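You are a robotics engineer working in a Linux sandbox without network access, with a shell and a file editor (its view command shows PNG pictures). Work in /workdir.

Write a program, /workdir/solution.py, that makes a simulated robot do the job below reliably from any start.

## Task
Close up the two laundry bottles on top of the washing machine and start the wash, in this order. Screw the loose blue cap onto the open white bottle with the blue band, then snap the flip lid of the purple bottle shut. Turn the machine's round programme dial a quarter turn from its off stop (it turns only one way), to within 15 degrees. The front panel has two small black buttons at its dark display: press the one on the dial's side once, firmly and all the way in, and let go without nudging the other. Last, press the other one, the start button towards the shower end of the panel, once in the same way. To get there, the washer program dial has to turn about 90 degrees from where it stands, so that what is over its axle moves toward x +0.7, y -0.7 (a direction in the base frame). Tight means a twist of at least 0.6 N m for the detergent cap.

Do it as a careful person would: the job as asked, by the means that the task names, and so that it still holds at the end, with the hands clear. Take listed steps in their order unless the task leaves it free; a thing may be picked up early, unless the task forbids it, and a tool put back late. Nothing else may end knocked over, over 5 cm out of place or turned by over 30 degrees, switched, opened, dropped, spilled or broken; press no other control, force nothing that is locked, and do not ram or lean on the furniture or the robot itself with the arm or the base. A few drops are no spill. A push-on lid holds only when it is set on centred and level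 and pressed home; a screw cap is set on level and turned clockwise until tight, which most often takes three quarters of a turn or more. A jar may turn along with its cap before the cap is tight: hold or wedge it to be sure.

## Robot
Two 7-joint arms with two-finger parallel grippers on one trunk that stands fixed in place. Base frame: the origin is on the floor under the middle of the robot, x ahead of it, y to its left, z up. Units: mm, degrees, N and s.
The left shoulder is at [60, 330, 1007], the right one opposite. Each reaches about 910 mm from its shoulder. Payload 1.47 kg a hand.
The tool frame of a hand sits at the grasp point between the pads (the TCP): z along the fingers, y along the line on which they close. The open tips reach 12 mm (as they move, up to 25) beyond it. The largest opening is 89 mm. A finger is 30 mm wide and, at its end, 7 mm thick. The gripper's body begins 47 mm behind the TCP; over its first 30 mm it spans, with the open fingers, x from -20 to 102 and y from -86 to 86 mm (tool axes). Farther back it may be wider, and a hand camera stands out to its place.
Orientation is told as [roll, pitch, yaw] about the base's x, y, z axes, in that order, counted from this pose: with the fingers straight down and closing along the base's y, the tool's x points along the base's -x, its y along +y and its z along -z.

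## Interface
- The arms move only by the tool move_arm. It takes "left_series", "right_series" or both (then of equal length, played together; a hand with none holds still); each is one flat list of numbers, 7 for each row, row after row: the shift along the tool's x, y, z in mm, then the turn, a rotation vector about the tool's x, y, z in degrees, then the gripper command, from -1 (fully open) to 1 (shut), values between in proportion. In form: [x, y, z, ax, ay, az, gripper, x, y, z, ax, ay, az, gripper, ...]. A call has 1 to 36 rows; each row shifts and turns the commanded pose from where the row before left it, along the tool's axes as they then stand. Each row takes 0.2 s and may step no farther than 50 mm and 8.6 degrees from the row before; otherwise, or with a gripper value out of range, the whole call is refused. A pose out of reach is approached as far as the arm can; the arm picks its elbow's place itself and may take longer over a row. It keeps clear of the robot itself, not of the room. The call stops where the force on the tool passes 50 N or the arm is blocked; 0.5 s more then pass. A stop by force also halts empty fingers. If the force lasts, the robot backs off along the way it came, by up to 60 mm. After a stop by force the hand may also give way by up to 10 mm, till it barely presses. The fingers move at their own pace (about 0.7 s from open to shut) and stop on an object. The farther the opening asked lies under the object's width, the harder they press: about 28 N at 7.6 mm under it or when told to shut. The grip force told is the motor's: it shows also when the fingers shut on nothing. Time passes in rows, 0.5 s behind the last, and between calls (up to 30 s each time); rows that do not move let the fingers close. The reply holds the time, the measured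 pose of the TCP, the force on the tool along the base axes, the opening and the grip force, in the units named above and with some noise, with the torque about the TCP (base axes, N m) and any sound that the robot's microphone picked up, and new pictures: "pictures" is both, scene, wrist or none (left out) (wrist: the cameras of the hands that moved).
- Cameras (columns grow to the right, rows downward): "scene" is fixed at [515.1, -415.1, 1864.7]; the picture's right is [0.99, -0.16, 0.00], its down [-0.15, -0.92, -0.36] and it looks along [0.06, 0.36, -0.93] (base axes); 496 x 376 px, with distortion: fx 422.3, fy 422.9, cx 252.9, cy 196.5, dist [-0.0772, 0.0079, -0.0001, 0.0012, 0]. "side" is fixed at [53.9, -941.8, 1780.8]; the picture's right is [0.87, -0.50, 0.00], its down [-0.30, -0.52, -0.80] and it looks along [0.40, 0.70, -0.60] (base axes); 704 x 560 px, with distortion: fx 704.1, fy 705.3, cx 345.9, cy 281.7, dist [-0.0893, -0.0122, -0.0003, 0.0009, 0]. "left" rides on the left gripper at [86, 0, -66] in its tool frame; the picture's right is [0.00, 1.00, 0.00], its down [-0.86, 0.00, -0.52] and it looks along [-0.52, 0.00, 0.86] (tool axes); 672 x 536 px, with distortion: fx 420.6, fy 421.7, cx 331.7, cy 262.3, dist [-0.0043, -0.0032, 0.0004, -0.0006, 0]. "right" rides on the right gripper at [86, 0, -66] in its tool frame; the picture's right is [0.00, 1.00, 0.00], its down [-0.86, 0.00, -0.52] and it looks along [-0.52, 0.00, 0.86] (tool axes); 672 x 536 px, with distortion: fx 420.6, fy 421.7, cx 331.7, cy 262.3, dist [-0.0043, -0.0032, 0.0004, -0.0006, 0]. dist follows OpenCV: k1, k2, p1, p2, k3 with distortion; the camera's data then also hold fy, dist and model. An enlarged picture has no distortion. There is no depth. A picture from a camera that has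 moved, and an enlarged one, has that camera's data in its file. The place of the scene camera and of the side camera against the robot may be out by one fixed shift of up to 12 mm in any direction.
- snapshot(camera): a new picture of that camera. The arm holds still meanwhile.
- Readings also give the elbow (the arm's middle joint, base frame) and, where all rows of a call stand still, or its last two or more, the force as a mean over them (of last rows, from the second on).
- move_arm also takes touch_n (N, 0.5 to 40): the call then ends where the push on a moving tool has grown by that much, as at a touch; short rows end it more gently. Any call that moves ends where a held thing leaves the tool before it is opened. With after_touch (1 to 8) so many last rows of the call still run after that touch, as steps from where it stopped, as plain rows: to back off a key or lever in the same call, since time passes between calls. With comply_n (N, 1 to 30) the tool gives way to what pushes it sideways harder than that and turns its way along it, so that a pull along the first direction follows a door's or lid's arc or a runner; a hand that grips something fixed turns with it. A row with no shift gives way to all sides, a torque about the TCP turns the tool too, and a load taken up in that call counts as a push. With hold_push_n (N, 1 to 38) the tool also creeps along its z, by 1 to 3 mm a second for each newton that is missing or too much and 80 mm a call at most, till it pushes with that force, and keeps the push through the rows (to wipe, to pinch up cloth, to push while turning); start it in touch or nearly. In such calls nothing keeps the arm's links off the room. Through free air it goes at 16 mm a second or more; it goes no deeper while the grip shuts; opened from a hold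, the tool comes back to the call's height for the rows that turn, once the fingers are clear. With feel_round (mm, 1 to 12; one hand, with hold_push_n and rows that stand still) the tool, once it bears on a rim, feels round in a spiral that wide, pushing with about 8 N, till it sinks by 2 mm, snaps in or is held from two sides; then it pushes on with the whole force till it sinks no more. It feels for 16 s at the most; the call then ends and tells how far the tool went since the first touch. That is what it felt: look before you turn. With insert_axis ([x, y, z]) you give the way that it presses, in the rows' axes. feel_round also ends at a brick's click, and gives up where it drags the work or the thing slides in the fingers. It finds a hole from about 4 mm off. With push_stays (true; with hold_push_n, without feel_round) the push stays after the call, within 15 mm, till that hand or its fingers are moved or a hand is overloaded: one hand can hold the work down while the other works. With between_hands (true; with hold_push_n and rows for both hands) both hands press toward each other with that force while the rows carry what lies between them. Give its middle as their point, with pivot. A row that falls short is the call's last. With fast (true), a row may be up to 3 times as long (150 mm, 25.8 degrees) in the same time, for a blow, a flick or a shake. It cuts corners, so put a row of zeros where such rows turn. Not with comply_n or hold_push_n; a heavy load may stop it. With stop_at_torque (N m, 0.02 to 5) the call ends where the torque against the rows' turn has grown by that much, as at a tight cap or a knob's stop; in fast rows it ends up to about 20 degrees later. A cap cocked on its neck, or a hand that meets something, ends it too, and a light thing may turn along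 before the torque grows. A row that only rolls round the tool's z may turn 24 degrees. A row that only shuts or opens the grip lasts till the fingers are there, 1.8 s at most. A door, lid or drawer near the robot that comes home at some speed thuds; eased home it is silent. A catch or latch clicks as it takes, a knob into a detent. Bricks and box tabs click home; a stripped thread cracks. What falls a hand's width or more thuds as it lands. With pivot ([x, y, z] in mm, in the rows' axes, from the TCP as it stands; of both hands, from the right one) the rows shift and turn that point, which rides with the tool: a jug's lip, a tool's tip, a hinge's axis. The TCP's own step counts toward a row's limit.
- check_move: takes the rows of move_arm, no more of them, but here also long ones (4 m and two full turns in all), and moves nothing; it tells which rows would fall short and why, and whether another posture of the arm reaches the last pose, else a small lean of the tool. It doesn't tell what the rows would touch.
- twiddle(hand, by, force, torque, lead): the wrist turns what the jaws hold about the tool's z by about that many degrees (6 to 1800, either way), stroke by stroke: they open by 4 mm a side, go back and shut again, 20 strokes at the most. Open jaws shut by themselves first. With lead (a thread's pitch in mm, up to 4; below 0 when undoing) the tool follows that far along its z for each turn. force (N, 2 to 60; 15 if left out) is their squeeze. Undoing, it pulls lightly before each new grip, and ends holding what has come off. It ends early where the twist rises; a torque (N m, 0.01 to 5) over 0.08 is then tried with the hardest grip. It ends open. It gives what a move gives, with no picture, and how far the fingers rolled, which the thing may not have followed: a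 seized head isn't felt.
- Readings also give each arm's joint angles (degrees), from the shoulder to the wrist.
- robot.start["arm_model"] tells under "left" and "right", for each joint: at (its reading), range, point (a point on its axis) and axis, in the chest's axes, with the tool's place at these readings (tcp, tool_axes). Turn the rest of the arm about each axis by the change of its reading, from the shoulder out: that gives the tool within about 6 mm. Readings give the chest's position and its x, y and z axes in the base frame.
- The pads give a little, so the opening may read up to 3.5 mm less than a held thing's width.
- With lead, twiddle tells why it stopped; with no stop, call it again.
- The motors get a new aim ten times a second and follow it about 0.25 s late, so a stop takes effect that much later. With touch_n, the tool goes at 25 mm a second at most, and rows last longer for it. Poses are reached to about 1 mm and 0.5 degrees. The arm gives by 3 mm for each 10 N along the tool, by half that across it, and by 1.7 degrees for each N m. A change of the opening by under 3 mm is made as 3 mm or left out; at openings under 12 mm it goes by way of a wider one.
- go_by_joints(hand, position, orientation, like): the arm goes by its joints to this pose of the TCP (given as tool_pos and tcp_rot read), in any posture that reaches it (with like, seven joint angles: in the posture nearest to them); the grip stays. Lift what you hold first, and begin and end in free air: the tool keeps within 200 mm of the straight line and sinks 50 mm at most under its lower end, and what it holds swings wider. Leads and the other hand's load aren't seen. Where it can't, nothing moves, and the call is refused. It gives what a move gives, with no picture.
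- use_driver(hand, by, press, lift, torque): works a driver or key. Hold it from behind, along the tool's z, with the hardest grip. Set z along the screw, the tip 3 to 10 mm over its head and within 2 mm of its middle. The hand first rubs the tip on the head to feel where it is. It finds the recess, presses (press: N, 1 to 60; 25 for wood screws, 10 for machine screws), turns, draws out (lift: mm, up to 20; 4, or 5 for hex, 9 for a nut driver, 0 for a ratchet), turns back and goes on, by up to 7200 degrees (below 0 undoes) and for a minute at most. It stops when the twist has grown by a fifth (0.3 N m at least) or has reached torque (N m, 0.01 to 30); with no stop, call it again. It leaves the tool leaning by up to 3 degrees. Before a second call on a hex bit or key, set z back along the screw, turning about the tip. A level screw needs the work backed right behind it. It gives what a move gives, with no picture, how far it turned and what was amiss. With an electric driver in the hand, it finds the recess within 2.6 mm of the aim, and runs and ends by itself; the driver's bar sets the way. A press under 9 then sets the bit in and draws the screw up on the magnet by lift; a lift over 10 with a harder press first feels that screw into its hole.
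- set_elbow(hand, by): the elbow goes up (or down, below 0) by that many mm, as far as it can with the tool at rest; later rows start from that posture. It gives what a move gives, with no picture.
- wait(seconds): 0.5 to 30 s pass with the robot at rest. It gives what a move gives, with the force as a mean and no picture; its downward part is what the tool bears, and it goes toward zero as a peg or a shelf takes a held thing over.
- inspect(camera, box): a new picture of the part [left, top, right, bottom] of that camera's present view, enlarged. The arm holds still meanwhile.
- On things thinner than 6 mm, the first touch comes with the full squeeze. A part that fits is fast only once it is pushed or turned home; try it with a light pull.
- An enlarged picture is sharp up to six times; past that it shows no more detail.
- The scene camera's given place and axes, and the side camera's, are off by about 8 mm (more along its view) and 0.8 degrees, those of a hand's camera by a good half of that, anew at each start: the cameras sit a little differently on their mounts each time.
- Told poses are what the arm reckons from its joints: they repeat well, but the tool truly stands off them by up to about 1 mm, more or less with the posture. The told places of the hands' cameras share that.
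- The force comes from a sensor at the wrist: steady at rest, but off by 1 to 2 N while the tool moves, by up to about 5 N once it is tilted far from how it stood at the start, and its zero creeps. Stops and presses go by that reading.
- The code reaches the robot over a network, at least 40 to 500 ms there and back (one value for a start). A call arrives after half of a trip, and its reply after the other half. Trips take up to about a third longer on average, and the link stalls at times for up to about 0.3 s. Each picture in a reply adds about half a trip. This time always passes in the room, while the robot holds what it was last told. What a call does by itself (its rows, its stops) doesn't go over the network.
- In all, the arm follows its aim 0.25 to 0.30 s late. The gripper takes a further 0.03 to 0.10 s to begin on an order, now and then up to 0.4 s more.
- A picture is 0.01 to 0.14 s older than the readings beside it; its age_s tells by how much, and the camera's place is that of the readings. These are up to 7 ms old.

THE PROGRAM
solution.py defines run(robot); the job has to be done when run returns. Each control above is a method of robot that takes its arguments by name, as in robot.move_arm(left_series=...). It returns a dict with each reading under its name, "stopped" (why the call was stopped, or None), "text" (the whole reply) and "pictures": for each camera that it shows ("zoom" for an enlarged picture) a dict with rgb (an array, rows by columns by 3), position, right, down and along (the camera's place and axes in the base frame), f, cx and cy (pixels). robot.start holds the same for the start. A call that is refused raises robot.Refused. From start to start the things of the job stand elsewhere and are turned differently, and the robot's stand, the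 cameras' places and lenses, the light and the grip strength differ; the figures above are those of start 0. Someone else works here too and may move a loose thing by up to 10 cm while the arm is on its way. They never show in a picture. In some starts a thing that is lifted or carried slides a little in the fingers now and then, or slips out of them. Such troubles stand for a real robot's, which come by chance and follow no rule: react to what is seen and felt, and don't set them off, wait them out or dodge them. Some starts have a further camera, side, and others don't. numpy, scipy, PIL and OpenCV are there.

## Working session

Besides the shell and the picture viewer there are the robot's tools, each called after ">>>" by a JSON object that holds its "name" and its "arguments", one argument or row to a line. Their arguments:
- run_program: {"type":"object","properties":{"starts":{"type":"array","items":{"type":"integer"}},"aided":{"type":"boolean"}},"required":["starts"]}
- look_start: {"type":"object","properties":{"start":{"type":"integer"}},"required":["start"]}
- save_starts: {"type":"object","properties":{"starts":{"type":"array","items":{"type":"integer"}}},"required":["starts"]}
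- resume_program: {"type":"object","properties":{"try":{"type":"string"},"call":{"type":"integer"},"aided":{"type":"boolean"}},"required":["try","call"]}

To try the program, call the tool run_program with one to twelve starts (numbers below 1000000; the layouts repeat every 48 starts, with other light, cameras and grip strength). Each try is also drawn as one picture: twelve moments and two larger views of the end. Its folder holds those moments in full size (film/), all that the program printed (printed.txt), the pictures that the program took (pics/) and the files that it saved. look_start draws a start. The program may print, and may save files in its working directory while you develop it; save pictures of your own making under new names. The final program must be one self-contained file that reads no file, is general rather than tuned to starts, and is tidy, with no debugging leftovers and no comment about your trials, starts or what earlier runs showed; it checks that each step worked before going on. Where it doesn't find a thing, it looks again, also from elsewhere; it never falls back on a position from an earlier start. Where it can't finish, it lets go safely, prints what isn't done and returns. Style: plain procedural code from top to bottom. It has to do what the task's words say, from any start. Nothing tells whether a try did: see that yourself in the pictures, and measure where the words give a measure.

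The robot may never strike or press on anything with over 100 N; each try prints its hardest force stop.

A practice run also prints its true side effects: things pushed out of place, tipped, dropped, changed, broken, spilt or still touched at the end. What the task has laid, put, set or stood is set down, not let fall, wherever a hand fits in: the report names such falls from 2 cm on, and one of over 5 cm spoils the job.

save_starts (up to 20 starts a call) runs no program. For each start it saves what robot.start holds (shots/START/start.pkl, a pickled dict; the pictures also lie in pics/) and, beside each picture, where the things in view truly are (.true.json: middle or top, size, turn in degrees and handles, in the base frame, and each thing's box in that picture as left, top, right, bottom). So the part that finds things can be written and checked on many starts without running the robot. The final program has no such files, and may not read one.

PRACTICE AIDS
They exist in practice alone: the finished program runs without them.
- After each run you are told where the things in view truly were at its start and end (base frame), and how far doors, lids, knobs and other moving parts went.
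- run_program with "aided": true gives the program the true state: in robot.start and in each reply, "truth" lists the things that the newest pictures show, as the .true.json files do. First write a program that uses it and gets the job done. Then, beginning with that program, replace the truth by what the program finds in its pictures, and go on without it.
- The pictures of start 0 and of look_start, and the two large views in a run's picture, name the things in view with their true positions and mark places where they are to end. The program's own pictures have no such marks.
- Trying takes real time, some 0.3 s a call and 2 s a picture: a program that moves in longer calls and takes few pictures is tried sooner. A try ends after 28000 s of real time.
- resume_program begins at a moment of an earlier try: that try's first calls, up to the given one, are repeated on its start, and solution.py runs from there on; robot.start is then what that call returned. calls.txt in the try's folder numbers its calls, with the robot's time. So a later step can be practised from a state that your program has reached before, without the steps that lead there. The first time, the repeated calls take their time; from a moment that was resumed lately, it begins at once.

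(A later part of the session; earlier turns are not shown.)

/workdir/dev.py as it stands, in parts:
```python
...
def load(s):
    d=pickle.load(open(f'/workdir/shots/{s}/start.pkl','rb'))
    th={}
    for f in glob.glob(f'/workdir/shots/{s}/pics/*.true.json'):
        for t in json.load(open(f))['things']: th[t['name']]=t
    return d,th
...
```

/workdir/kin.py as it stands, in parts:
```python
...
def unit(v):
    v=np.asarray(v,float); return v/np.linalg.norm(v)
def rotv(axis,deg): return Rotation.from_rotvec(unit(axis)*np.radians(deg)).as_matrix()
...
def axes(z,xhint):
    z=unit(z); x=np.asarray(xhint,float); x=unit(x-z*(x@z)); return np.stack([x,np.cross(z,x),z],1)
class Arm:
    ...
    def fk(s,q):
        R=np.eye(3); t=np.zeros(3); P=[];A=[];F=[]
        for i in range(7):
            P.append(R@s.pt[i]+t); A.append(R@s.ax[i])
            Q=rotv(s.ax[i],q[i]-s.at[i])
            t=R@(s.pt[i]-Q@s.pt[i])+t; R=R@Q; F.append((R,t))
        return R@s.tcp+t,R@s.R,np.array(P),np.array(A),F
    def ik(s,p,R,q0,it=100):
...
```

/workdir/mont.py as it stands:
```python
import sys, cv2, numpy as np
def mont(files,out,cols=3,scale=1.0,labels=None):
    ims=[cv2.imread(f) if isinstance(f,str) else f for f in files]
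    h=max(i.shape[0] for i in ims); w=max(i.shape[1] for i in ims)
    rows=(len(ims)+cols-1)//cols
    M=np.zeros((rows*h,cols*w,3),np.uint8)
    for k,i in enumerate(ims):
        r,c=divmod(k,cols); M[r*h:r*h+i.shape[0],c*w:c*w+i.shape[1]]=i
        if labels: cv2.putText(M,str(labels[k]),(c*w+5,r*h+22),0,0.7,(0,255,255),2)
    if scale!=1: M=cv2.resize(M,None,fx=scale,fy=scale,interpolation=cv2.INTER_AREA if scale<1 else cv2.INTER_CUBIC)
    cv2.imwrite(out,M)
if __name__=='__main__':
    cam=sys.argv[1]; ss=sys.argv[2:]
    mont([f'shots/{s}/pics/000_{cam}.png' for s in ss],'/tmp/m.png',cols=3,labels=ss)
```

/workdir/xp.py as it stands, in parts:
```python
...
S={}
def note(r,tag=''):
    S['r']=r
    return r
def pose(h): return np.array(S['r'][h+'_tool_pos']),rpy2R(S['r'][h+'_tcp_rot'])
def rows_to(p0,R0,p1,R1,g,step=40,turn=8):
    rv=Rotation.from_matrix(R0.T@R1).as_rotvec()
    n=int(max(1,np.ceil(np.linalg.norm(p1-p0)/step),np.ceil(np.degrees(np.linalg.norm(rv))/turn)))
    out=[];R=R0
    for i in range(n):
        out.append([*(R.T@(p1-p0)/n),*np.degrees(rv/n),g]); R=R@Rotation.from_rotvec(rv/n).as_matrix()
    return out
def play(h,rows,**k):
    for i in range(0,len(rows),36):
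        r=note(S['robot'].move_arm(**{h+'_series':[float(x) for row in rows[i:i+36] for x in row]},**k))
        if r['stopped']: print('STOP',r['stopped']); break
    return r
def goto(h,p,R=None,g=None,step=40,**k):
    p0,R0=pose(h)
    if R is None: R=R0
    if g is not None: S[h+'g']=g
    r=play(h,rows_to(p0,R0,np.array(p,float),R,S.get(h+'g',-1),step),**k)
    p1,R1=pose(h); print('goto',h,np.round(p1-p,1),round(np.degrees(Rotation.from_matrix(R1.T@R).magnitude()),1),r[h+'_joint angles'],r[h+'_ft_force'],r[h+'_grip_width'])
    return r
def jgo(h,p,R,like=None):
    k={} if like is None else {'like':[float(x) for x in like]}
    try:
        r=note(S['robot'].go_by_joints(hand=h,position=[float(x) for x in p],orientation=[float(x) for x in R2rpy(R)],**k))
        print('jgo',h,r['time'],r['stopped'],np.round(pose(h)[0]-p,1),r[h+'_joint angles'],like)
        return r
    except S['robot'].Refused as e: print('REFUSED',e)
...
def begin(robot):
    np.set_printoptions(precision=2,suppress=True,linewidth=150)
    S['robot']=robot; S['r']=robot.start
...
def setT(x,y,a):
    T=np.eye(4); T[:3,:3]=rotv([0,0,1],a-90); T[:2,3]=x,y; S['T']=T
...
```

View /tmp/m1.png

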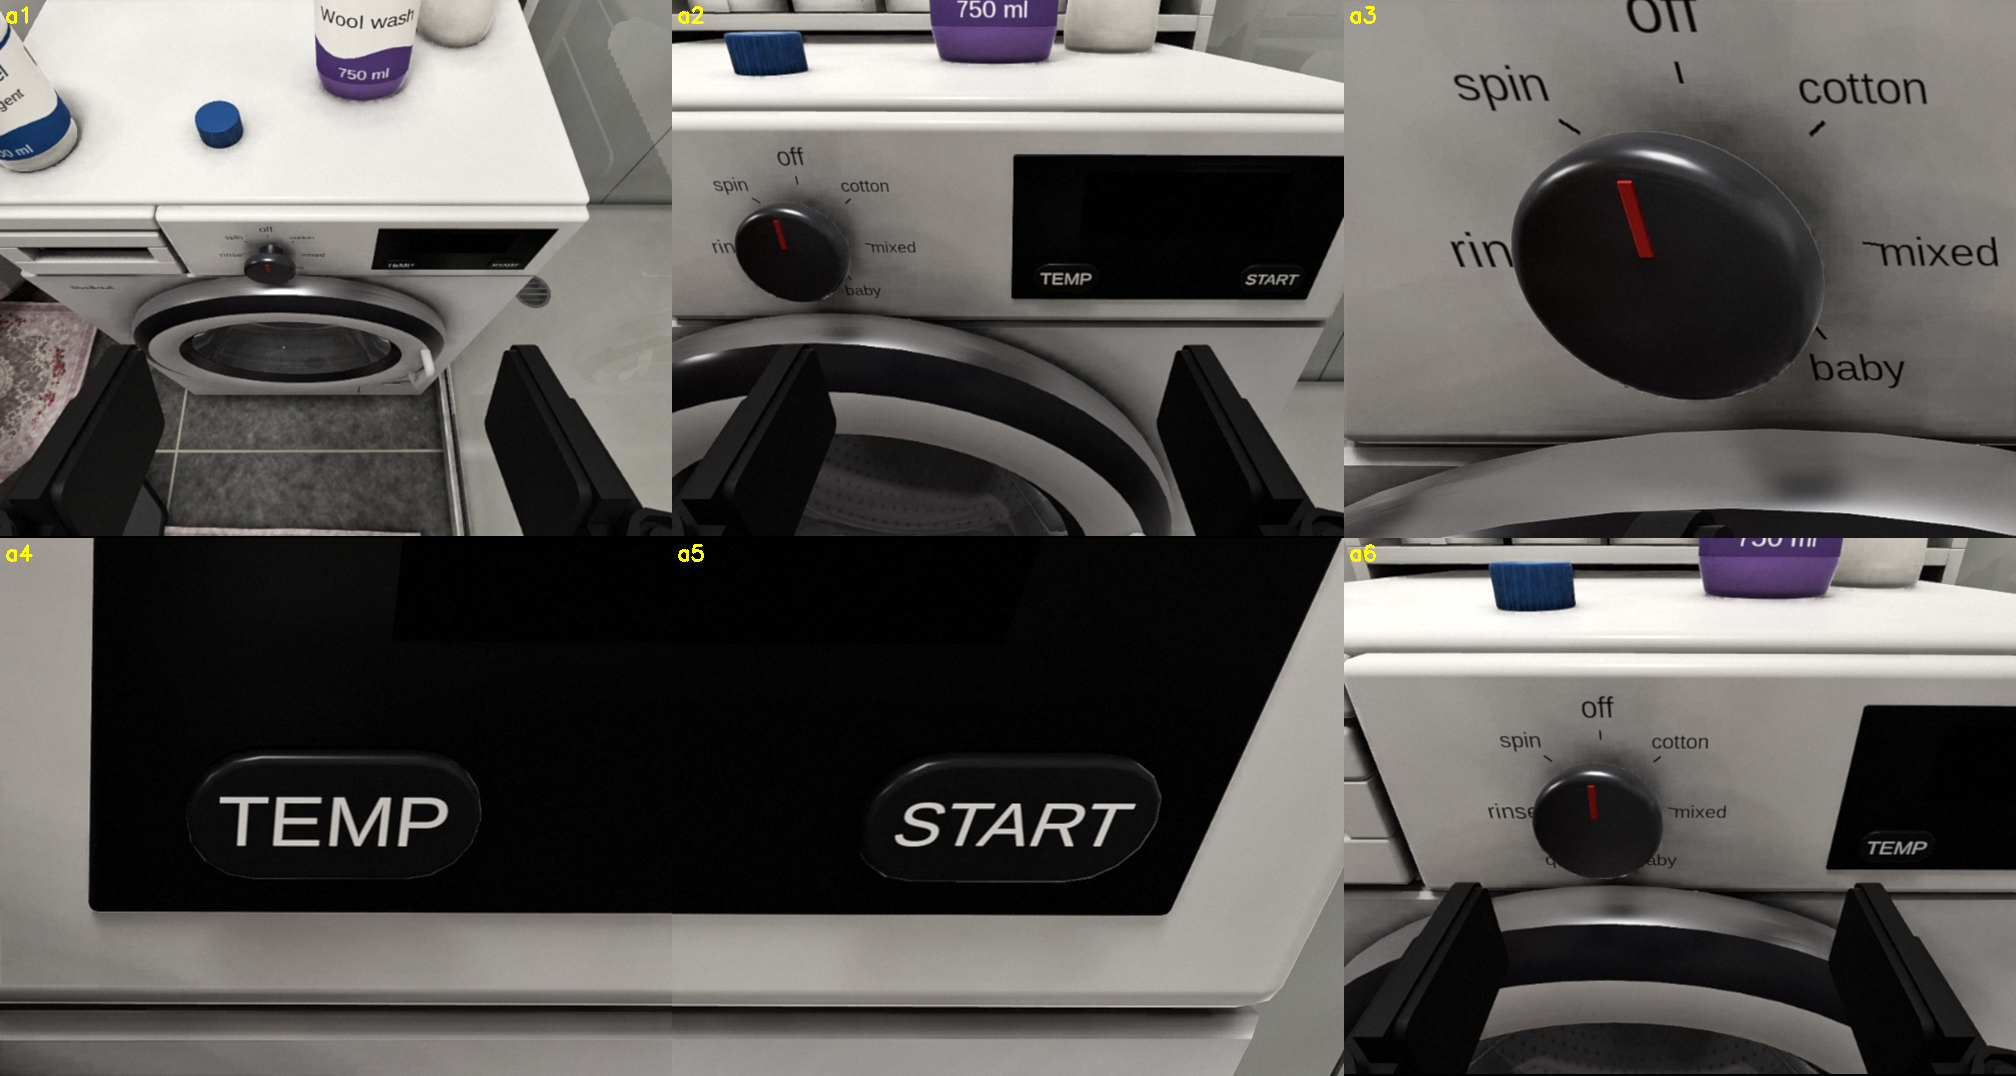

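View /tmp/m.png

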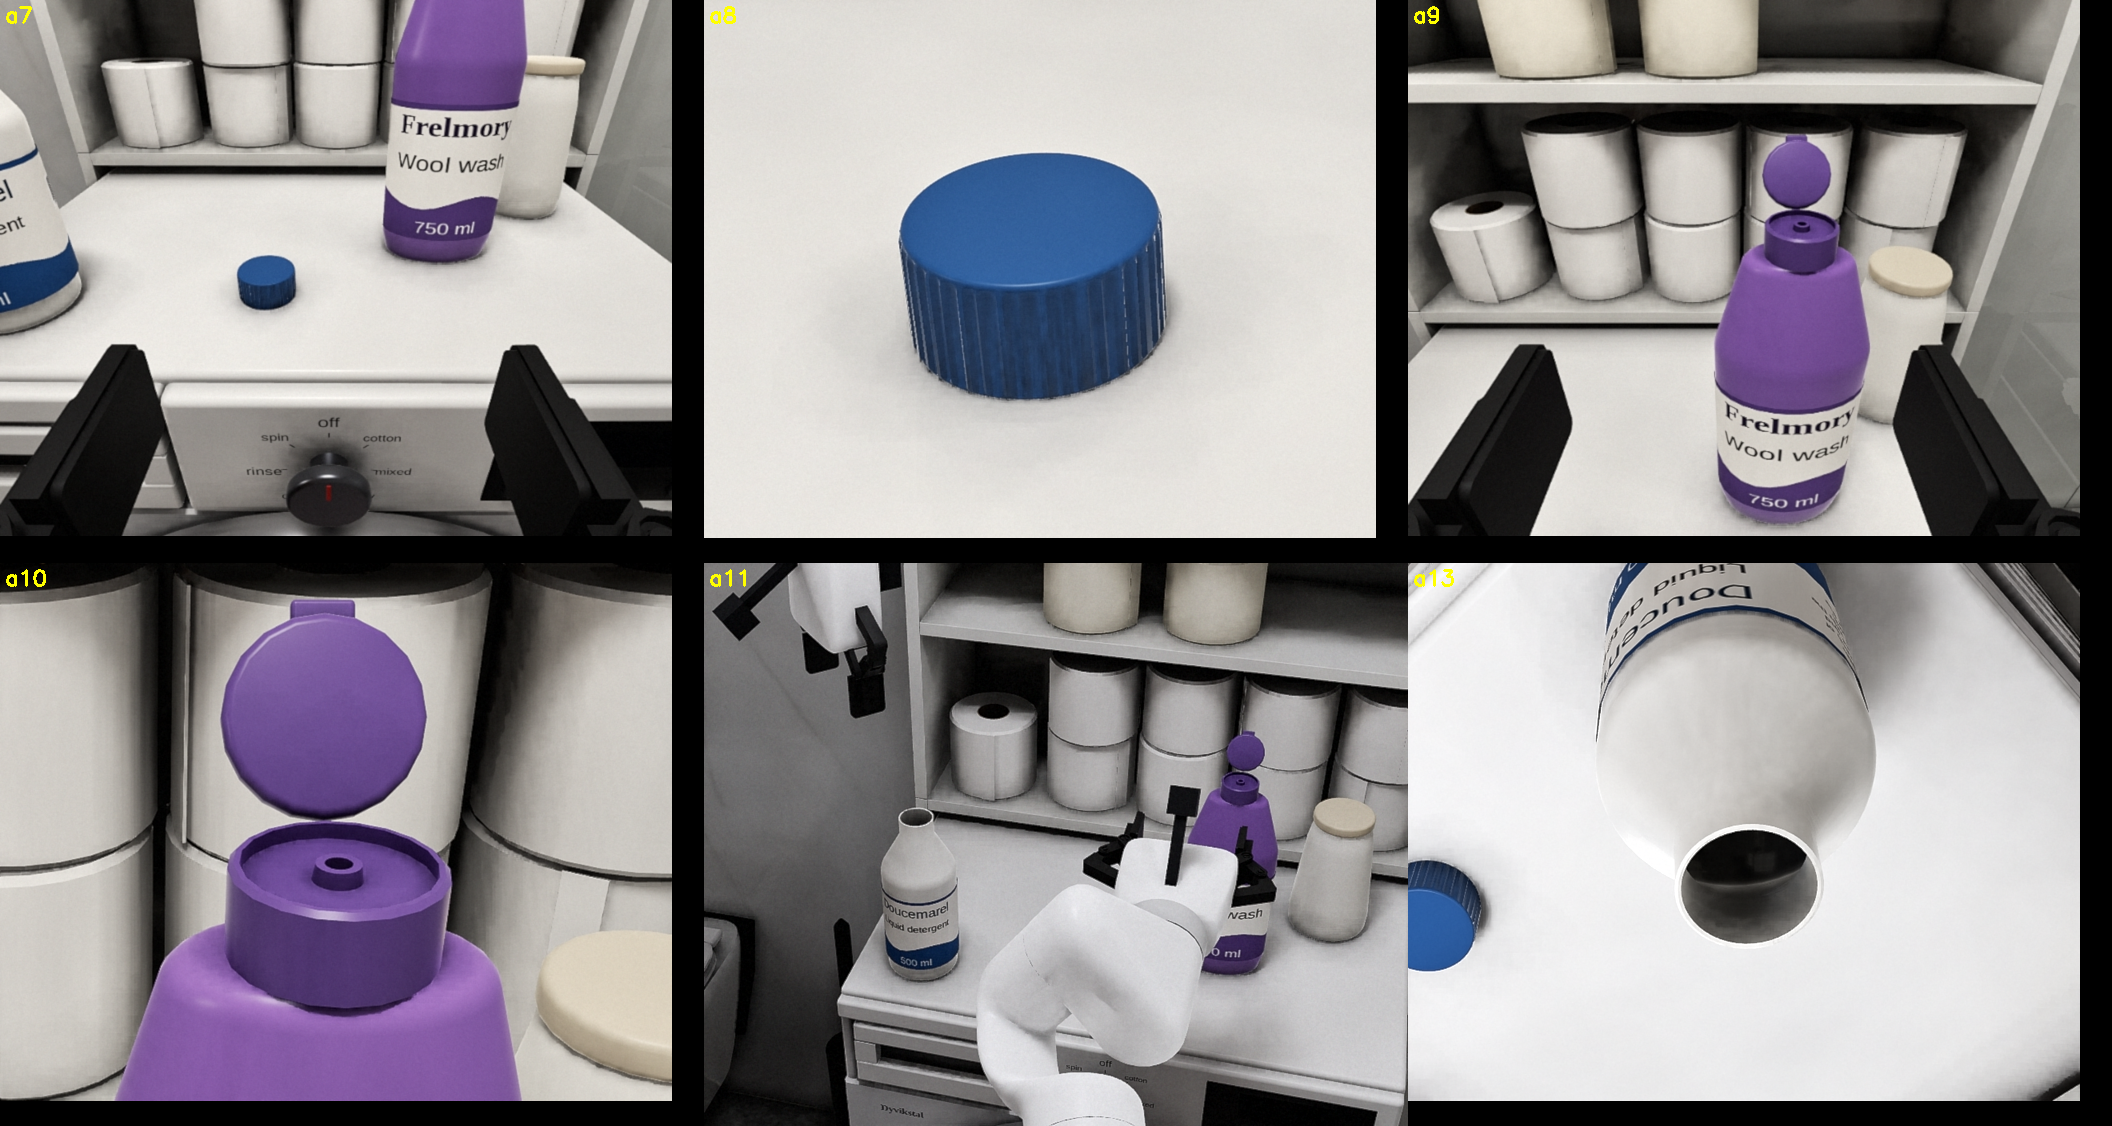

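```bash
cd /workdir; cat > e2.py <<'E'
def run(robot):
    begin(robot); setT(497,354,90)
    A={h:Arm(robot.start,h) for h in('left','right')}
    rng=np.random.default_rng(1)
    def viaik(h,p,R):
        q,e=A[h].ik(p,R,S['r'][h+'_joint angles']); print('ik',q,e); return jgo(h,p,R,q)
    # left camera looks along -y
    along=unit([0.15,-1,-0.35]); z=rotv(np.cross(along,[0,0,1]),31.2)@along
    R=axes(z,[0,0,1]); p=np.array([330,200,1330.])
    best=None
    for k in range(60):
        q,e=A['left'].ik(p,R,rng.uniform(-120,120,7))
        if e<1:
            P=A['left'].fk(q)[2]; c=P[3][1]*0.3-P[3][2]+abs(P[4][1]-300)
            if P[4][1]<560 and (best is None or c<best[0]): best=(c,q)
    print(best); jgo('left',p,R,best[1])
    n=0
    while n<44:
        q=rng.uniform([-70,-90,-120,30,-170,-80,-170],[80,40,120,160,170,160,170])
        p,R,P,_,_=A['right'].fk(q)
        pts=np.array([P[3],P[4],P[6],p,p+R@[110,0,-80]])
        if not((pts>[30,-560,950])&(pts<[700,-60,1550])).all() or p[0]<230 or P[4][0]<200: continue
        if jgo('right',p,R,q) is None: continue
        r=robot.move_arm(right_series=[0,0,0,0,0,0,-1],pictures='scene'); note(r)
        c=robot.snapshot(camera='left'); r['pictures'].update(c['pictures'])
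        pickle.dump(r,open(f'c{n}.pkl','wb')); n+=1
E
cat kin.py xp.py e2.py > solution.py
```

```text
(no output)
```

>>> {"name": "run_program", "arguments": {
  "starts": [21],
  "aided": true
}}

```text
start 21: the program ran to its end; ended at 263 s after 144 calls; force stops 0; side effects: none; picture: runs/005_start21/film.png
truly, at the start (base frame, mm): detergent bottle middle [298.0, 409.0, 945.0], turned -150.0 degrees; wool wash flip lid middle [590.0, 552.0, 1098.0], turned to 120.0 degrees (shut 0.0, open 150.0); washer program dial middle [497.0, 336.0, 783.0], turned to 0.0 degrees (shut 0.0, open 310.0); washer temperature button middle [632.0, 352.0, 758.0], slid to -0.0 (shut 0.0, open 3.0); washer start button middle [745.0, 352.0, 758.0], slid to -0.0 (shut 0.0, open 3.0)
truly, at the end (base frame, mm): detergent bottle middle [298.0, 409.0, 945.0], turned -150.0 degrees; wool wash flip lid middle [590.0, 552.0, 1098.0], turned to 120.0 degrees (shut 0.0, open 150.0); washer program dial middle [497.0, 336.0, 783.0], turned to 0.0 degrees (shut 0.0, open 310.0); washer temperature button middle [632.0, 352.0, 758.0], slid to -0.0 (shut 0.0, open 3.0); washer start button middle [745.0, 352.0, 758.0], slid to -0.0 (shut 0.0, open 3.0)
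truly, parts that move: wool wash flip lid turns from 0 (shut) to 150 (open) degrees: 120 at the start, 120 to 120 on the way, 120 at the end; washer program dial turns from 0 (shut) to 310 (open) degrees: 0 at the start, 0 to 0 on the way, 0 at the end; washer temperature button slides from 0 (shut) to 3 (open) mm: -0 at the start, -0 to -0 on the way, -0 at the end; washer start button slides from 0 (shut) to 3 (open) mm: -0 at the start, -0 to -0 on the way, -0 at the end
.82  96.31 148.75  56.18]
jgo right 162.1 None [-0.3 -0.4 -0.3] [79.6, -27.9, -78.0, 132.7, -134.6, 3.7, -110.7] [  79.6   -27.75  -78.14  132.68 -133.37    3.56 -112.15]
jgo right 166.0 None [ 0.4 -0.4  0.2] [51.6, -10.9, -54.6, 109.1, -139.5, -75.6, -56.0] [  55.05  -11.86  -57.1   109.05 -140.46  -74.95  -55.13]
jgo right 170.5 None [ 0.3  0.3 -0.3] [-63.7, -8.0, 34.0, 91.0, -85.3, -46.9, 15.0] [-67.24  -8.17  36.87  90.68 -85.05 -47.6   15.25]
jgo right 176.4 None [-0.  -0.1 -0.1] [-66.3, 33.6, 81.8, 93.1, 20.2, 137.1, 133.9] [-67.43  37.85  85.58  93.58  19.35 135.7  138.18]
jgo right 182.6 None [0.3 0.6 0.1] [-51.3, 7.9, 92.4, 108.2, -35.9, 140.8, -65.0] [-52.97   6.52  93.21 108.45 -35.67 139.99 -66.22]
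jgo right 189.3 None [-0.5 -0.1 -0.3] [32.5, -10.6, -13.4, 90.8, -161.7, -34.1, 160.6] [  37.27  -10.53  -16.75   90.21 -164.8   -34.26  163.27]
jgo right 197.6 None [ 0.7  0.1 -0.4] [20.5, -21.8, -29.7, 104.7, 148.0, 46.4, 164.0] [ -2.86   4.12 -23.76  95.41 -28.01 -66.57  -2.85]
jgo right 206.0 None [-0.1  0.1 -0.1] [-58.3, -9.9, 44.4, 73.5, -161.9, 1.3, 8.4] [ -65.69  -11.     50.89   72.59 -167.49    0.42   15.95]
REFUSED it found no way there; nothing moved
jgo right 214.7 None [ 0.2 -0.1 -0. ] [1.0, 10.0, 10.3, 58.2, 153.1, -70.9, 46.7] [  4.83   9.79   5.    58.25 154.94 -70.53  45.8 ]
jgo right 221.5 None [-0.3 -0.2 -0.4] [-10.4, -13.3, 14.6, 77.7, 3.8, 121.2, -45.2] [-13.97 -13.54  17.13  77.68   4.52 121.18 -46.01]
REFUSED it found no way there; nothing moved
jgo right 224.9 None [-0.7  0.6  0.3] [-51.8, 1.4, 57.3, 61.1, 51.0, 133.9, -68.4] [-61.44   1.42  66.92  61.58  51.   133.72 -68.51]
jgo right 231.0 None [-0.5  0.1  0.1] [-22.3, 1.4, 57.3, 158.0, 40.7, -60.9, -23.7] [ -9.91   0.97  44.8  158.06  40.59 -60.47 -23.26]
jgo right 237.3 None [ 0.4 -0.3  0.5] [-84.2, -19.2, 99.1, 118.7, -162.7, 60.9, 7.4] [  6.69  30.69  19.89 106.98   7.57 -79.52 164.94]
jgo right 243.1 None [0.2 0.2 0.1] [65.4, 9.9, -75.5, 120.3, -69.9, -52.1, -151.0] [  66.9    12.09  -78.29  119.98  -69.36  -54.39 -149.88]
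jgo right 249.9 None [-0.1  0.3 -0.6] [14.4, -8.9, -2.2, 140.5, 161.6, 36.8, -20.2] [ 13.93  -8.95  -1.71 140.33 161.57  36.29 -20.1 ]
jgo right 255.8 None [-0.1 -0.6 -0.5] [69.1, -36.3, -66.8, 102.0, -4.2, 89.1, 157.0] [ 72.68 -41.05 -66.36 101.72  -8.71  89.83 161.24]
REFUSED it found no way there; nothing moved
jgo right 261.9 None [-0.6  0.5 -0.1] [55.0, -15.6, -25.4, 106.2, 136.5, -29.9, -22.9] [ 54.1  -15.4  -25.2  105.85 138.12 -29.66 -24.78]
```

```bash
cd /workdir; cat > t4.py <<'E'
from dev import *
D=[pickle.load(open(f'runs/005_start21/c{i}.pkl','rb')) for i in range(44)]
print(D[0]['pictures'].keys())
ims=[np.ascontiguousarray(D[i]['pictures']['left']['rgb'][...,::-1]) for i in (0,5,9,14,20)]
ims.append(np.percentile([d['pictures']['left']['rgb'][...,::-1] for d in D],30,axis=0).astype(np.uint8))
mont(ims,'/tmp/m.png',3)
E
python3 t4.py
```

```text
dict_keys(['scene', 'left'])
```

View /tmp/m.png

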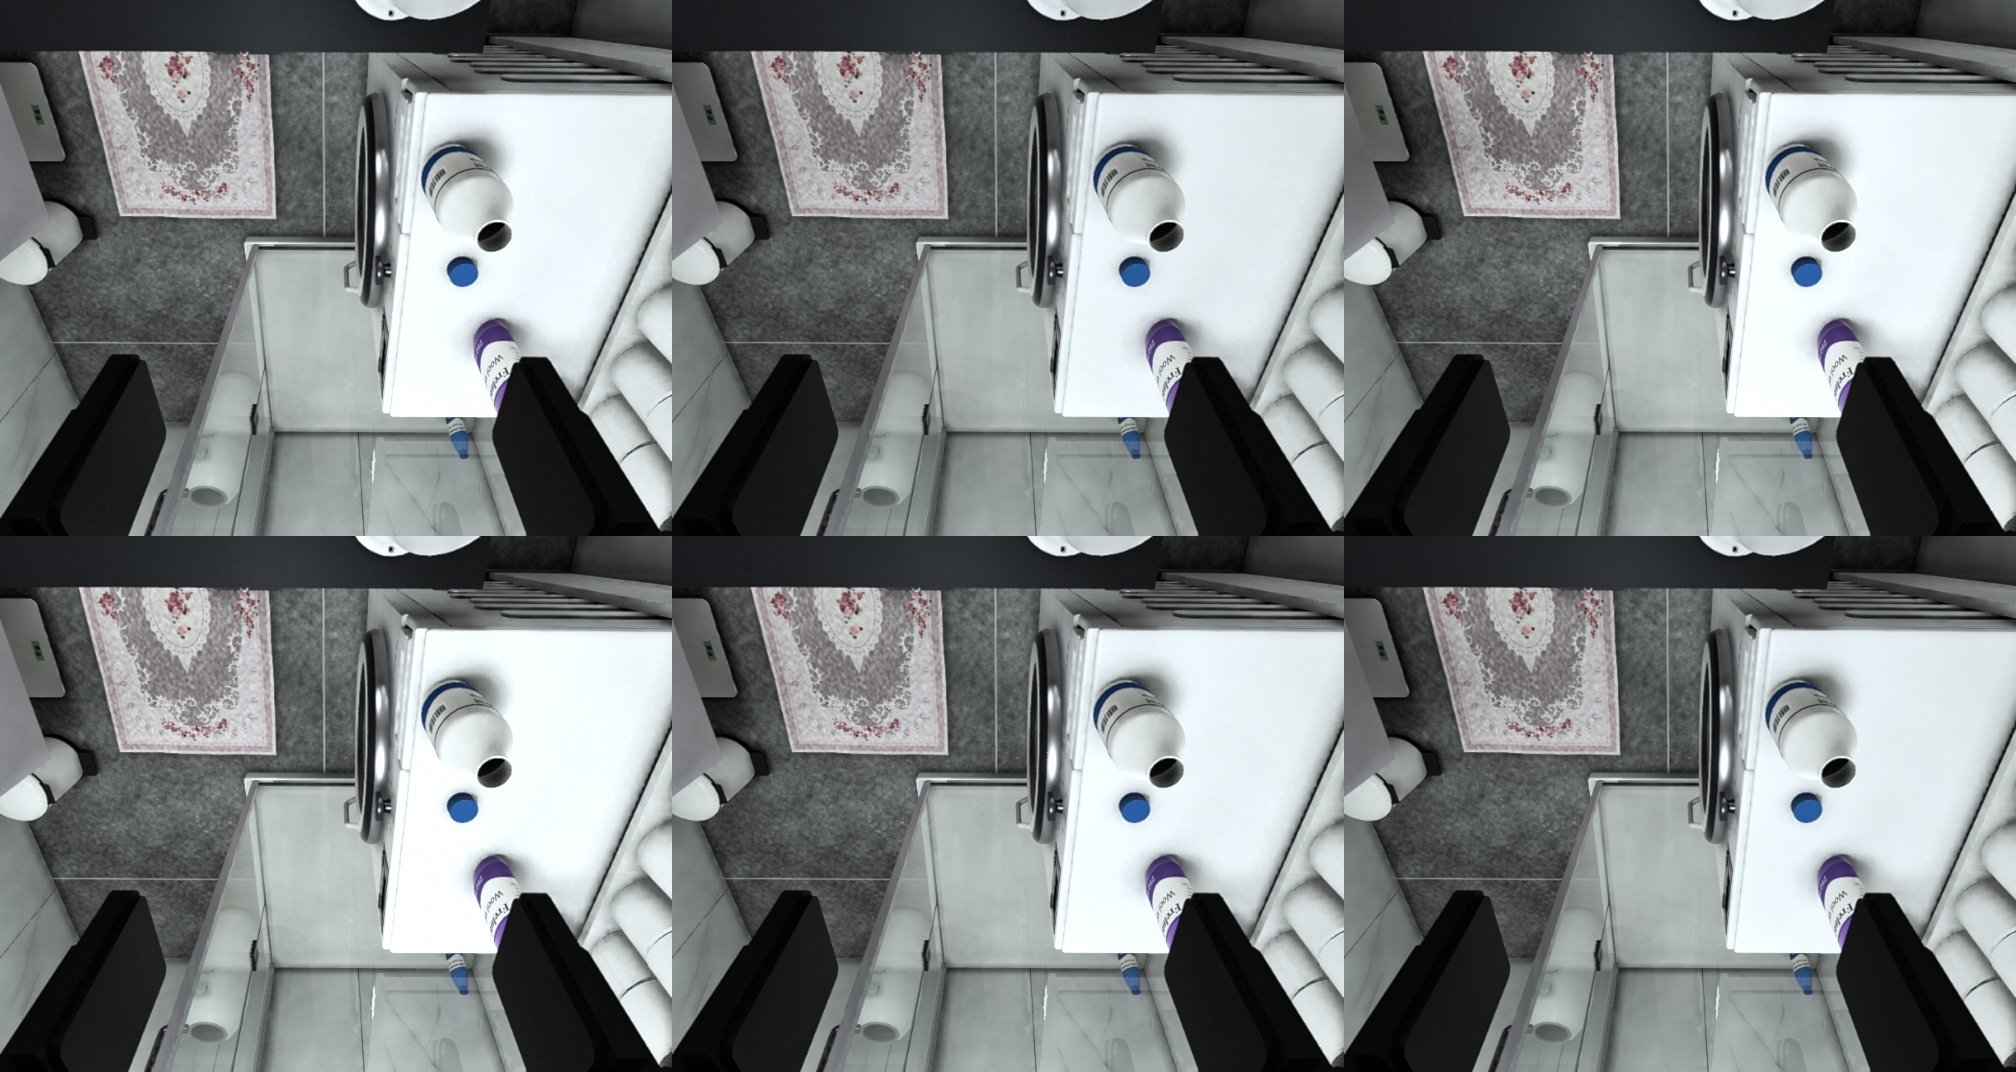

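```bash
cd /workdir; head -8 runs/005_start21/printed.txt; grep -c REFUSED runs/005_start21/printed.txt; grep REFUSED runs/005_start21/printed.txt | sort | uniq -c
cat > e2.py <<'E'
def run(robot):
    begin(robot); setT(497,354,90)
    A={h:Arm(robot.start,h) for h in('left','right')}
    rng=np.random.default_rng(1)
    def walk(h,q1):
        q0=np.array(S['r'][h+'_joint angles']); n=int(np.ceil(np.abs(q1-q0).max()/40))
        for k in range(1,n+1):
            q=q0+(q1-q0)*k/n; p,R=A[h].fk(q)[:2]
            if jgo(h,p,R,q) is None: return False
        return True
    along=unit([0.1,-1,-0.3]); z=rotv(np.cross(along,[0,0,1]),31.2)@along
    R=axes(z,[0,0,1]); p=np.array([380,170,1350.])
    best=None; q0=np.array(S['r']['left_joint angles'])
    for k in range(100):
        q,e=A['left'].ik(p,R,rng.uniform(-120,120,7))
        if e<1:
            P=A['left'].fk(q)[2]; c=np.abs(q-q0).sum()
            if P[4][1]<560 and P[3][1]<560 and P[3][2]>1100 and (best is None or c<best[0]): best=(c,q)
    print(best)
    if not walk('left',best[1]): return
    n=0
    while n<44:
        q=rng.uniform([-70,-90,-120,30,-170,-80,-170],[80,40,120,160,170,160,170])
        p,R,P,_,_=A['right'].fk(q)
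        pts=np.array([P[3],P[4],P[6],p,p+R@[110,0,-80]])
        if not((pts>[30,-560,950])&(pts<[700,-60,1550])).all() or p[0]<230 or P[4][0]<200: continue
        if jgo('right',p,R,q) is None: continue
        r=robot.snapshot(camera='left')
        pickle.dump(r,open(f'c{n}.pkl','wb')); pickle.dump(S['r'],open(f'r{n}.pkl','wb')); n+=1
E
cat kin.py xp.py e2.py | sed 's/^        print(.jgo.*$/        h=="left" and print(r[h+"_joint angles"],like)/' > solution.py
```

```text
(np.float64(-1066.0235300124425), array([ 111.23,   48.93, -159.1 ,  143.56,  116.79,  138.11,  -85.96]))
REFUSED it found no way there; nothing moved
REFUSED it found no way there; nothing moved
jgo right 6.7 None [ 0.2 -0.3 -0.1] [-45.1, 12.2, 35.9, 84.9, -158.3, -40.2, 82.6] [ -49.67   12.93   42.08   84.81 -161.31  -39.68   84.82]
jgo right 12.7 None [-0.2  0.5  0.2] [-34.6, -12.2, 5.1, 88.1, 27.1, 115.0, -95.8] [-37.17 -12.07   7.19  87.83  27.34 115.39 -96.05]
jgo right 18.6 None [-0.3 -0.1  0.1] [33.3, 22.0, -26.2, 122.8, 86.4, -61.2, -123.0] [  33.26   22.14  -26.23  122.54   86.63  -61.26 -123.02]
jgo right 24.7 None [-0.4  0.2  0.5] [73.0, 20.8, -116.6, 91.1, 31.0, 134.2, -0.8] [  75.79   18.91 -117.65   91.5    30.32  133.12    0.94]
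jgo right 30.0 None [ 0.   0.2 -0. ] [-27.5, 34.4, 38.2, 77.2, 5.4, 106.1, 97.9] [-27.23  34.08  37.67  77.44   5.74 105.97  97.74]
12
     12 REFUSED it found no way there; nothing moved
```

>>> {"name": "run_program", "arguments": {
  "starts": [21],
  "aided": true
}}

```text
start 21: the program ran to its end; ended at 3 s after 2 calls; force stops 0; side effects: none; picture: runs/006_start21/film.png
truly, at the start (base frame, mm): detergent bottle middle [298.0, 409.0, 945.0], turned -150.0 degrees; wool wash flip lid middle [590.0, 552.0, 1098.0], turned to 120.0 degrees (shut 0.0, open 150.0); washer program dial middle [497.0, 336.0, 783.0], turned to 0.0 degrees (shut 0.0, open 310.0); washer temperature button middle [632.0, 352.0, 758.0], slid to -0.0 (shut 0.0, open 3.0); washer start button middle [745.0, 352.0, 758.0], slid to -0.0 (shut 0.0, open 3.0)
truly, at the end (base frame, mm): detergent bottle middle [298.0, 409.0, 945.0], turned -150.0 degrees; wool wash flip lid middle [590.0, 552.0, 1098.0], turned to 120.0 degrees (shut 0.0, open 150.0); washer program dial middle [497.0, 336.0, 783.0], turned to 0.0 degrees (shut 0.0, open 310.0); washer temperature button middle [632.0, 352.0, 758.0], slid to -0.0 (shut 0.0, open 3.0); washer start button middle [745.0, 352.0, 758.0], slid to -0.0 (shut 0.0, open 3.0)
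truly, parts that move: wool wash flip lid turns from 0 (shut) to 150 (open) degrees: 120 at the start, 120 to 120 on the way, 120 at the end; washer program dial turns from 0 (shut) to 310 (open) degrees: 0 at the start, 0 to 0 on the way, 0 at the end; washer temperature button slides from 0 (shut) to 3 (open) mm: -0 at the start, -0 to -0 on the way, -0 at the end; washer start button slides from 0 (shut) to 3 (open) mm: -0 at the start, -0 to -0 on the way, -0 at the end
(np.float64(307.13618579720463), array([ 36.5 , -44.33, -32.38, 133.26,  84.47,  72.38, -98.52]))
[53.9, -36.2, -17.8, 94.4, 22.5, 115.0, -121.3] [  52.83  -36.38  -17.46   94.75   22.96  114.86 -121.57]
REFUSED it found no way there; nothing moved
```

```bash
cd /workdir; sed -i "s/^    along=unit/    goto('right',[350,-350,1230])\n    along=unit/" e2.py
cat kin.py xp.py e2.py | sed 's/^        print(.jgo.*$/        h=="left" and print(r[h+"_joint angles"],like)/' > solution.py
```

```text
(no output)
```

>>> {"name": "run_program", "arguments": {
  "starts": [21],
  "aided": true
}}

```text
start 21: the program ran to its end; ended at 13 s after 4 calls; force stops 0; side effects: none; picture: runs/007_start21/film.png
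truly, at the start (base frame, mm): detergent bottle middle [298.0, 409.0, 945.0], turned -150.0 degrees; wool wash flip lid middle [590.0, 552.0, 1098.0], turned to 120.0 degrees (shut 0.0, open 150.0); washer program dial middle [497.0, 336.0, 783.0], turned to 0.0 degrees (shut 0.0, open 310.0); washer temperature button middle [632.0, 352.0, 758.0], slid to -0.0 (shut 0.0, open 3.0); washer start button middle [745.0, 352.0, 758.0], slid to -0.0 (shut 0.0, open 3.0)
truly, at the end (base frame, mm): detergent bottle middle [298.0, 409.0, 945.0], turned -150.0 degrees; wool wash flip lid middle [590.0, 552.0, 1098.0], turned to 120.0 degrees (shut 0.0, open 150.0); washer program dial middle [497.0, 336.0, 783.0], turned to 0.0 degrees (shut 0.0, open 310.0); washer temperature button middle [632.0, 352.0, 758.0], slid to -0.0 (shut 0.0, open 3.0); washer start button middle [745.0, 352.0, 758.0], slid to -0.0 (shut 0.0, open 3.0)
truly, parts that move: wool wash flip lid turns from 0 (shut) to 150 (open) degrees: 120 at the start, 120 to 120 on the way, 120 at the end; washer program dial turns from 0 (shut) to 310 (open) degrees: 0 at the start, 0 to 0 on the way, 0 at the end; washer temperature button slides from 0 (shut) to 3 (open) mm: -0 at the start, -0 to -0 on the way, -0 at the end; washer start button slides from 0 (shut) to 3 (open) mm: -0 at the start, -0 to -0 on the way, -0 at the end
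goto right [-0.6 -0.3  0. ] 0.2 [34.7, -30.4, -22.0, 97.4, -11.9, 110.7, -168.9] [0.2, 0.1, 0.2] 88.9
(np.float64(307.1361857972046), array([ 36.5 , -44.33, -32.38, 133.26,  84.47,  72.38, -98.52]))
[53.4, -36.3, -17.6, 94.6, 22.5, 114.8, -121.2] [  52.83  -36.38  -17.53   94.75   22.96  114.86 -121.64]
[112.8, -37.1, -57.9, 81.2, -153.5, -79.2, 90.4] [  44.67  -40.35  -24.95  114.01   53.71   93.62 -110.08]
REFUSED it found no way there; nothing moved
```

```bash
cd /workdir; cat > t5.py <<'E'
from dev import *; from kin import *
np.set_printoptions(precision=0,suppress=True,linewidth=150)
d,th=load(21); a=Arm(d,'left')
for q in ([61.0, -32.4, -10.0, 75.5, -7.8, 136.1, -133.1],[53.4, -36.3, -17.6, 94.6, 22.5, 114.8, -121.2],[44.67,-40.35,-24.95,114,53.7,93.6,-110],[112.8, -37.1, -57.9, 81.2, -153.5, -79.2, 90.4],[36.5,-44.33,-32.38,133.26,84.47,72.38,-98.52]):
    p,R,P,A,_=a.fk(q); print('elbow',P[3],'wrist',P[4],'flange',P[6],'tcp',p,'cam',p+R@[86,0,-66])
E
python3 t5.py; ls runs/007_start21/film; cat runs/007_start21/calls.txt
```

```text
elbow [  13.  434. 1282.] wrist [ 145.  308. 1583.] flange [ 197.  253. 1486.] tcp [ 197.  252. 1336.] cam [ 111.  252. 1402.]
elbow [  -7.  446. 1273.] wrist [ 219.  318. 1509.] flange [ 244.  221. 1437.] tcp [ 204.  156. 1309.] cam [ 141.  177. 1395.]
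elbow [ -33.  454. 1261.] wrist [ 269.  359. 1411.] flange [ 305.  242. 1393.] tcp [ 256.  110. 1341.] cam [ 226.  161. 1432.]
elbow [ 161.  455. 1258.] wrist [ 392.  292. 1465.] flange [ 306.  243. 1393.] tcp [ 257.  111. 1341.] cam [ 226.  162. 1432.]
elbow [ -62.  456. 1248.] wrist [ 281.  403. 1299.] flange [ 366.  314. 1312.] tcp [ 380.  170. 1350.] cam [ 371.  255. 1417.]
00_0s.png
01_0s.png
02_6s.png
03_6s.png
04_6s.png
05_6s.png
06_12s.png
07_12s.png
08_12s.png
09_12s.png
10_13s.png
11_13s.png
1 2.5 s move_arm
2 5.9 s go_by_joints
3 12.2 s go_by_joints
```

View /workdir/runs/007_start21/film.png

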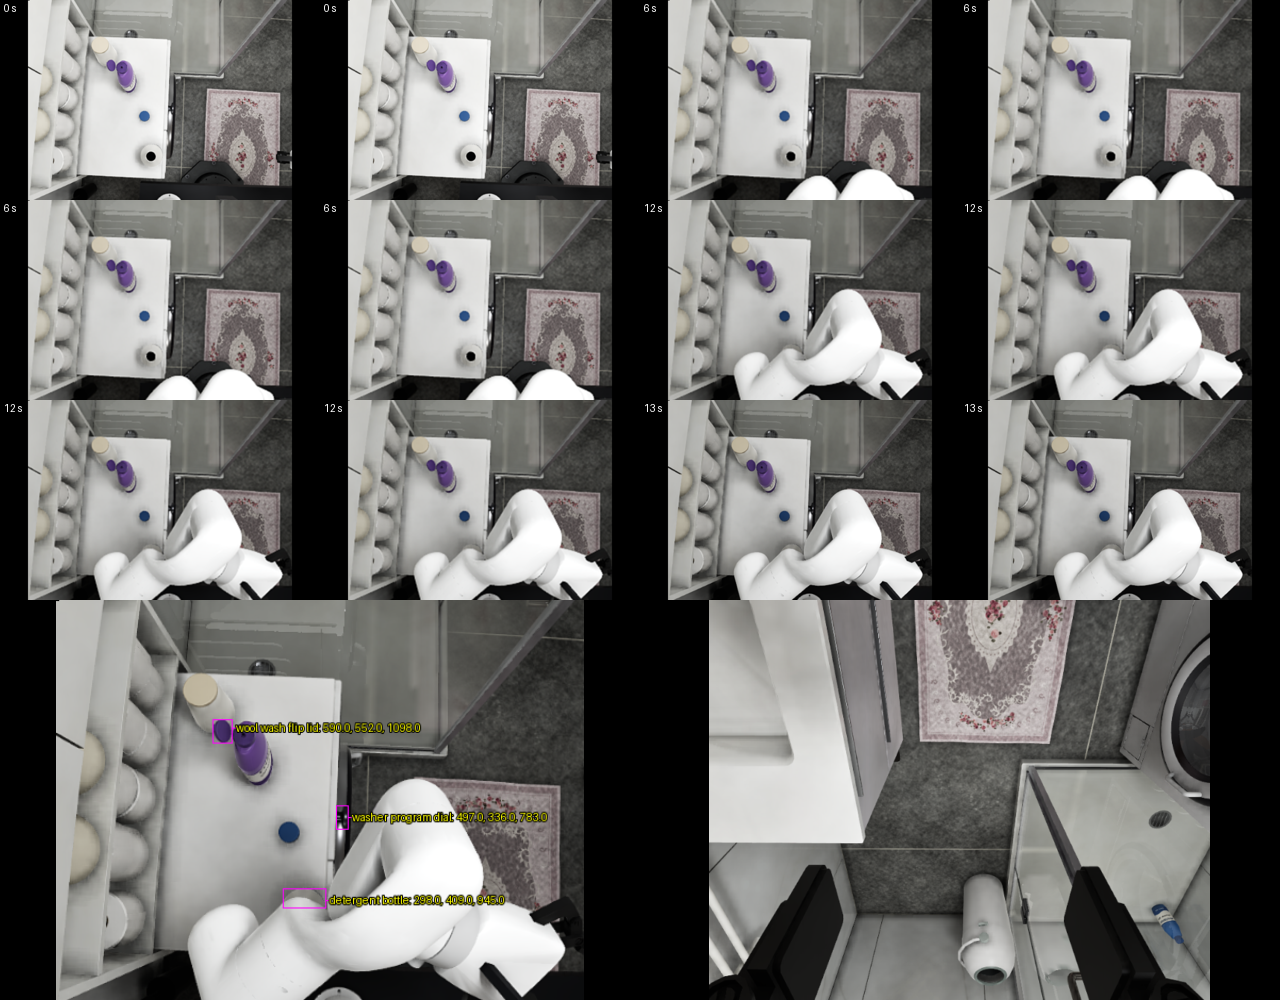

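```bash
cd /workdir; cat > e3.py <<'E'
def run(robot):
    begin(robot); setT(497,354,90)
    A={h:Arm(robot.start,h) for h in('left','right')}
    goto('right',[350,-350,1230])
    h='left'
    q1=np.array([ 36.5 , -44.33, -32.38, 133.26,  84.47,  72.38, -98.52])
    q0=np.array(S['r'][h+'_joint angles']); n=10
    for k in range(1,n+1):
        q=q0+(q1-q0)*k/n; p,R=A[h].fk(q)[:2]
        print(robot.check_move(left_series=[float(x) for r in rows_to(*pose(h),p,R,-1,400,90) for x in r])['text'])
        if jgo(h,p,R,q) is None or np.abs(np.array(S['r'][h+'_joint angles'])-q).max()>30: break
    r=robot.snapshot(camera='side')
    for by in (30,-60,-60):
        r=note(robot.set_elbow(hand='right',by=by)); print(r['time'],r['right_joint angles'],r['right_elbow'],r['text'][-200:])
    for k in range(3):
        r=play('right',[[0,0,0,0,0,0,-1]]*10); print(r['time'],r['right_joint angles'],r['right_elbow'])
    for k in range(4):
        r=play('right',[[0,0,2*(-1)**k,0,0,0,-1]]*10); print(r['time'],r['right_joint angles'],r['right_elbow'])
E
cat kin.py xp.py e3.py > solution.py
```

```text
(no output)
```

>>> {"name": "run_program", "arguments": {
  "starts": [21],
  "aided": true
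}}

```text
start 21: the program ran to its end; ended at 40 s after 32 calls; force stops 0; side effects: none; picture: runs/008_start21/film.png
truly, at the start (base frame, mm): detergent bottle middle [298.0, 409.0, 945.0], turned -150.0 degrees; wool wash flip lid middle [590.0, 552.0, 1098.0], turned to 120.0 degrees (shut 0.0, open 150.0); washer program dial middle [497.0, 336.0, 783.0], turned to 0.0 degrees (shut 0.0, open 310.0); washer temperature button middle [632.0, 352.0, 758.0], slid to -0.0 (shut 0.0, open 3.0); washer start button middle [745.0, 352.0, 758.0], slid to -0.0 (shut 0.0, open 3.0)
truly, at the end (base frame, mm): detergent bottle middle [298.0, 409.0, 945.0], turned -150.0 degrees; wool wash flip lid middle [590.0, 552.0, 1098.0], turned to 120.0 degrees (shut 0.0, open 150.0); washer program dial middle [497.0, 336.0, 783.0], turned to 0.0 degrees (shut 0.0, open 310.0); washer temperature button middle [632.0, 352.0, 758.0], slid to -0.0 (shut 0.0, open 3.0); washer start button middle [745.0, 352.0, 758.0], slid to -0.0 (shut 0.0, open 3.0)
truly, parts that move: wool wash flip lid turns from 0 (shut) to 150 (open) degrees: 120 at the start, 120 to 120 on the way, 120 at the end; washer program dial turns from 0 (shut) to 310 (open) degrees: 0 at the start, 0 to 0 on the way, 0 at the end; washer temperature button slides from 0 (shut) to 3 (open) mm: -0 at the start, -0 to -0 on the way, -0 at the end; washer start button slides from 0 (shut) to 3 (open) mm: -0 at the start, -0 to -0 on the way, -0 at the end
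jgo left 7.8 None [ 0.3  0.2 -0.7] [52.0, -37.3, -19.3, 98.6, 28.7, 110.4, -119.2] [  51.2   -37.17  -19.01   98.6    29.11  110.61 -119.33]
every row is in reach
jgo left 9.1 None [ 0.2 -0.5  0.1] [50.4, -38.5, -21.9, 104.2, 37.7, 103.9, -115.4] [  48.75  -38.36  -21.24  104.38   38.34  104.24 -115.86]
every row is in reach
jgo left 10.4 None [0.6 0.1 0.3] [46.8, -39.4, -23.8, 109.9, 47.5, 97.9, -112.4] [  46.3   -39.56  -23.47  110.16   47.56   97.87 -112.39]
every row is in reach
jgo left 11.8 None [0.3 0.1 0. ] [44.6, -40.9, -26.0, 115.8, 56.3, 91.1, -108.6] [  43.85  -40.75  -25.7   115.93   56.79   91.5  -108.92]
every row is in reach
jgo left 13.1 None [-0.1  0.4  0.3] [42.5, -42.3, -28.5, 121.8, 65.7, 84.6, -105.2] [  41.4   -41.94  -27.92  121.71   66.02   85.12 -105.46]
every row is in reach
jgo left 14.6 None [ 0.4 -0.  -0.3] [39.1, -42.9, -30.4, 127.3, 75.2, 79.0, -101.9] [  38.95  -43.14  -30.15  127.48   75.24   78.75 -101.99]
every row is in reach
jgo left 15.9 None [-0.1  1.   0.7] [36.3, -44.4, -32.3, 133.1, 84.4, 72.4, -98.3] [ 36.5  -44.33 -32.38 133.26  84.47  72.38 -98.52]
17.4 [19.5, -28.0, -13.7, 97.7, -7.1, 109.5, -175.1] [-23.0, -372.9, 1290.0] right_elbow: [-23.0, -372.9, 1290.0]
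right hand out of reach, approached as far as the arm can: row 1
chest position: [0.1, 0.1, 1007.1]
chest axes: [[1.0, 0.0, 0.0], [0.0, 1.0, 0.0], [0.0, 0.0, 1.0]]
19.4 [84.8, -49.0, -36.0, 94.5, -32.7, 123.7, -140.3] [73.0, -525.1, 1230.9] s: [84.8, -49.0, -36.0, 94.5, -32.7, 123.7, -140.3]
right_elbow: [73.0, -525.1, 1230.9]
chest position: [0.2, 0.1, 1007.1]
chest axes: [[1.0, 0.0001, -0.0001], [-0.0001, 1.0, 0.0], [0.0001, 0.0, 1.0]]
20.9 [114.4, -64.3, -29.6, 90.2, -45.8, 141.5, -118.4] [185.0, -542.1, 1175.1] , -64.3, -29.6, 90.2, -45.8, 141.5, -118.4]
right_elbow: [185.0, -542.1, 1175.1]
chest position: [0.2, 0.2, 1007.1]
chest axes: [[1.0, 0.0001, -0.0001], [-0.0001, 1.0, -0.0001], [0.0001, 0.0001, 1.0]]
23.6 [114.3, -64.2, -29.7, 90.2, -45.7, 141.4, -118.4] [183.9, -542.0, 1176.1]
26.3 [114.3, -64.2, -29.7, 90.2, -45.7, 141.5, -118.4] [183.9, -542.0, 1176.1]
29.1 [114.3, -64.2, -29.7, 90.2, -45.7, 141.5, -118.4] [183.9, -542.0, 1176.1]
31.8 [113.2, -67.5, -30.0, 95.2, -45.7, 139.8, -117.3] [184.0, -553.1, 1160.9]
34.5 [113.7, -64.0, -29.9, 90.3, -45.5, 141.1, -118.9] [182.1, -542.1, 1176.0]
37.3 [113.4, -67.7, -29.9, 95.3, -45.7, 139.9, -117.1] [184.9, -552.1, 1160.1]
40.0 [114.0, -64.1, -29.8, 90.2, -45.6, 141.2, -118.7] [183.0, -542.2, 1176.1]
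```

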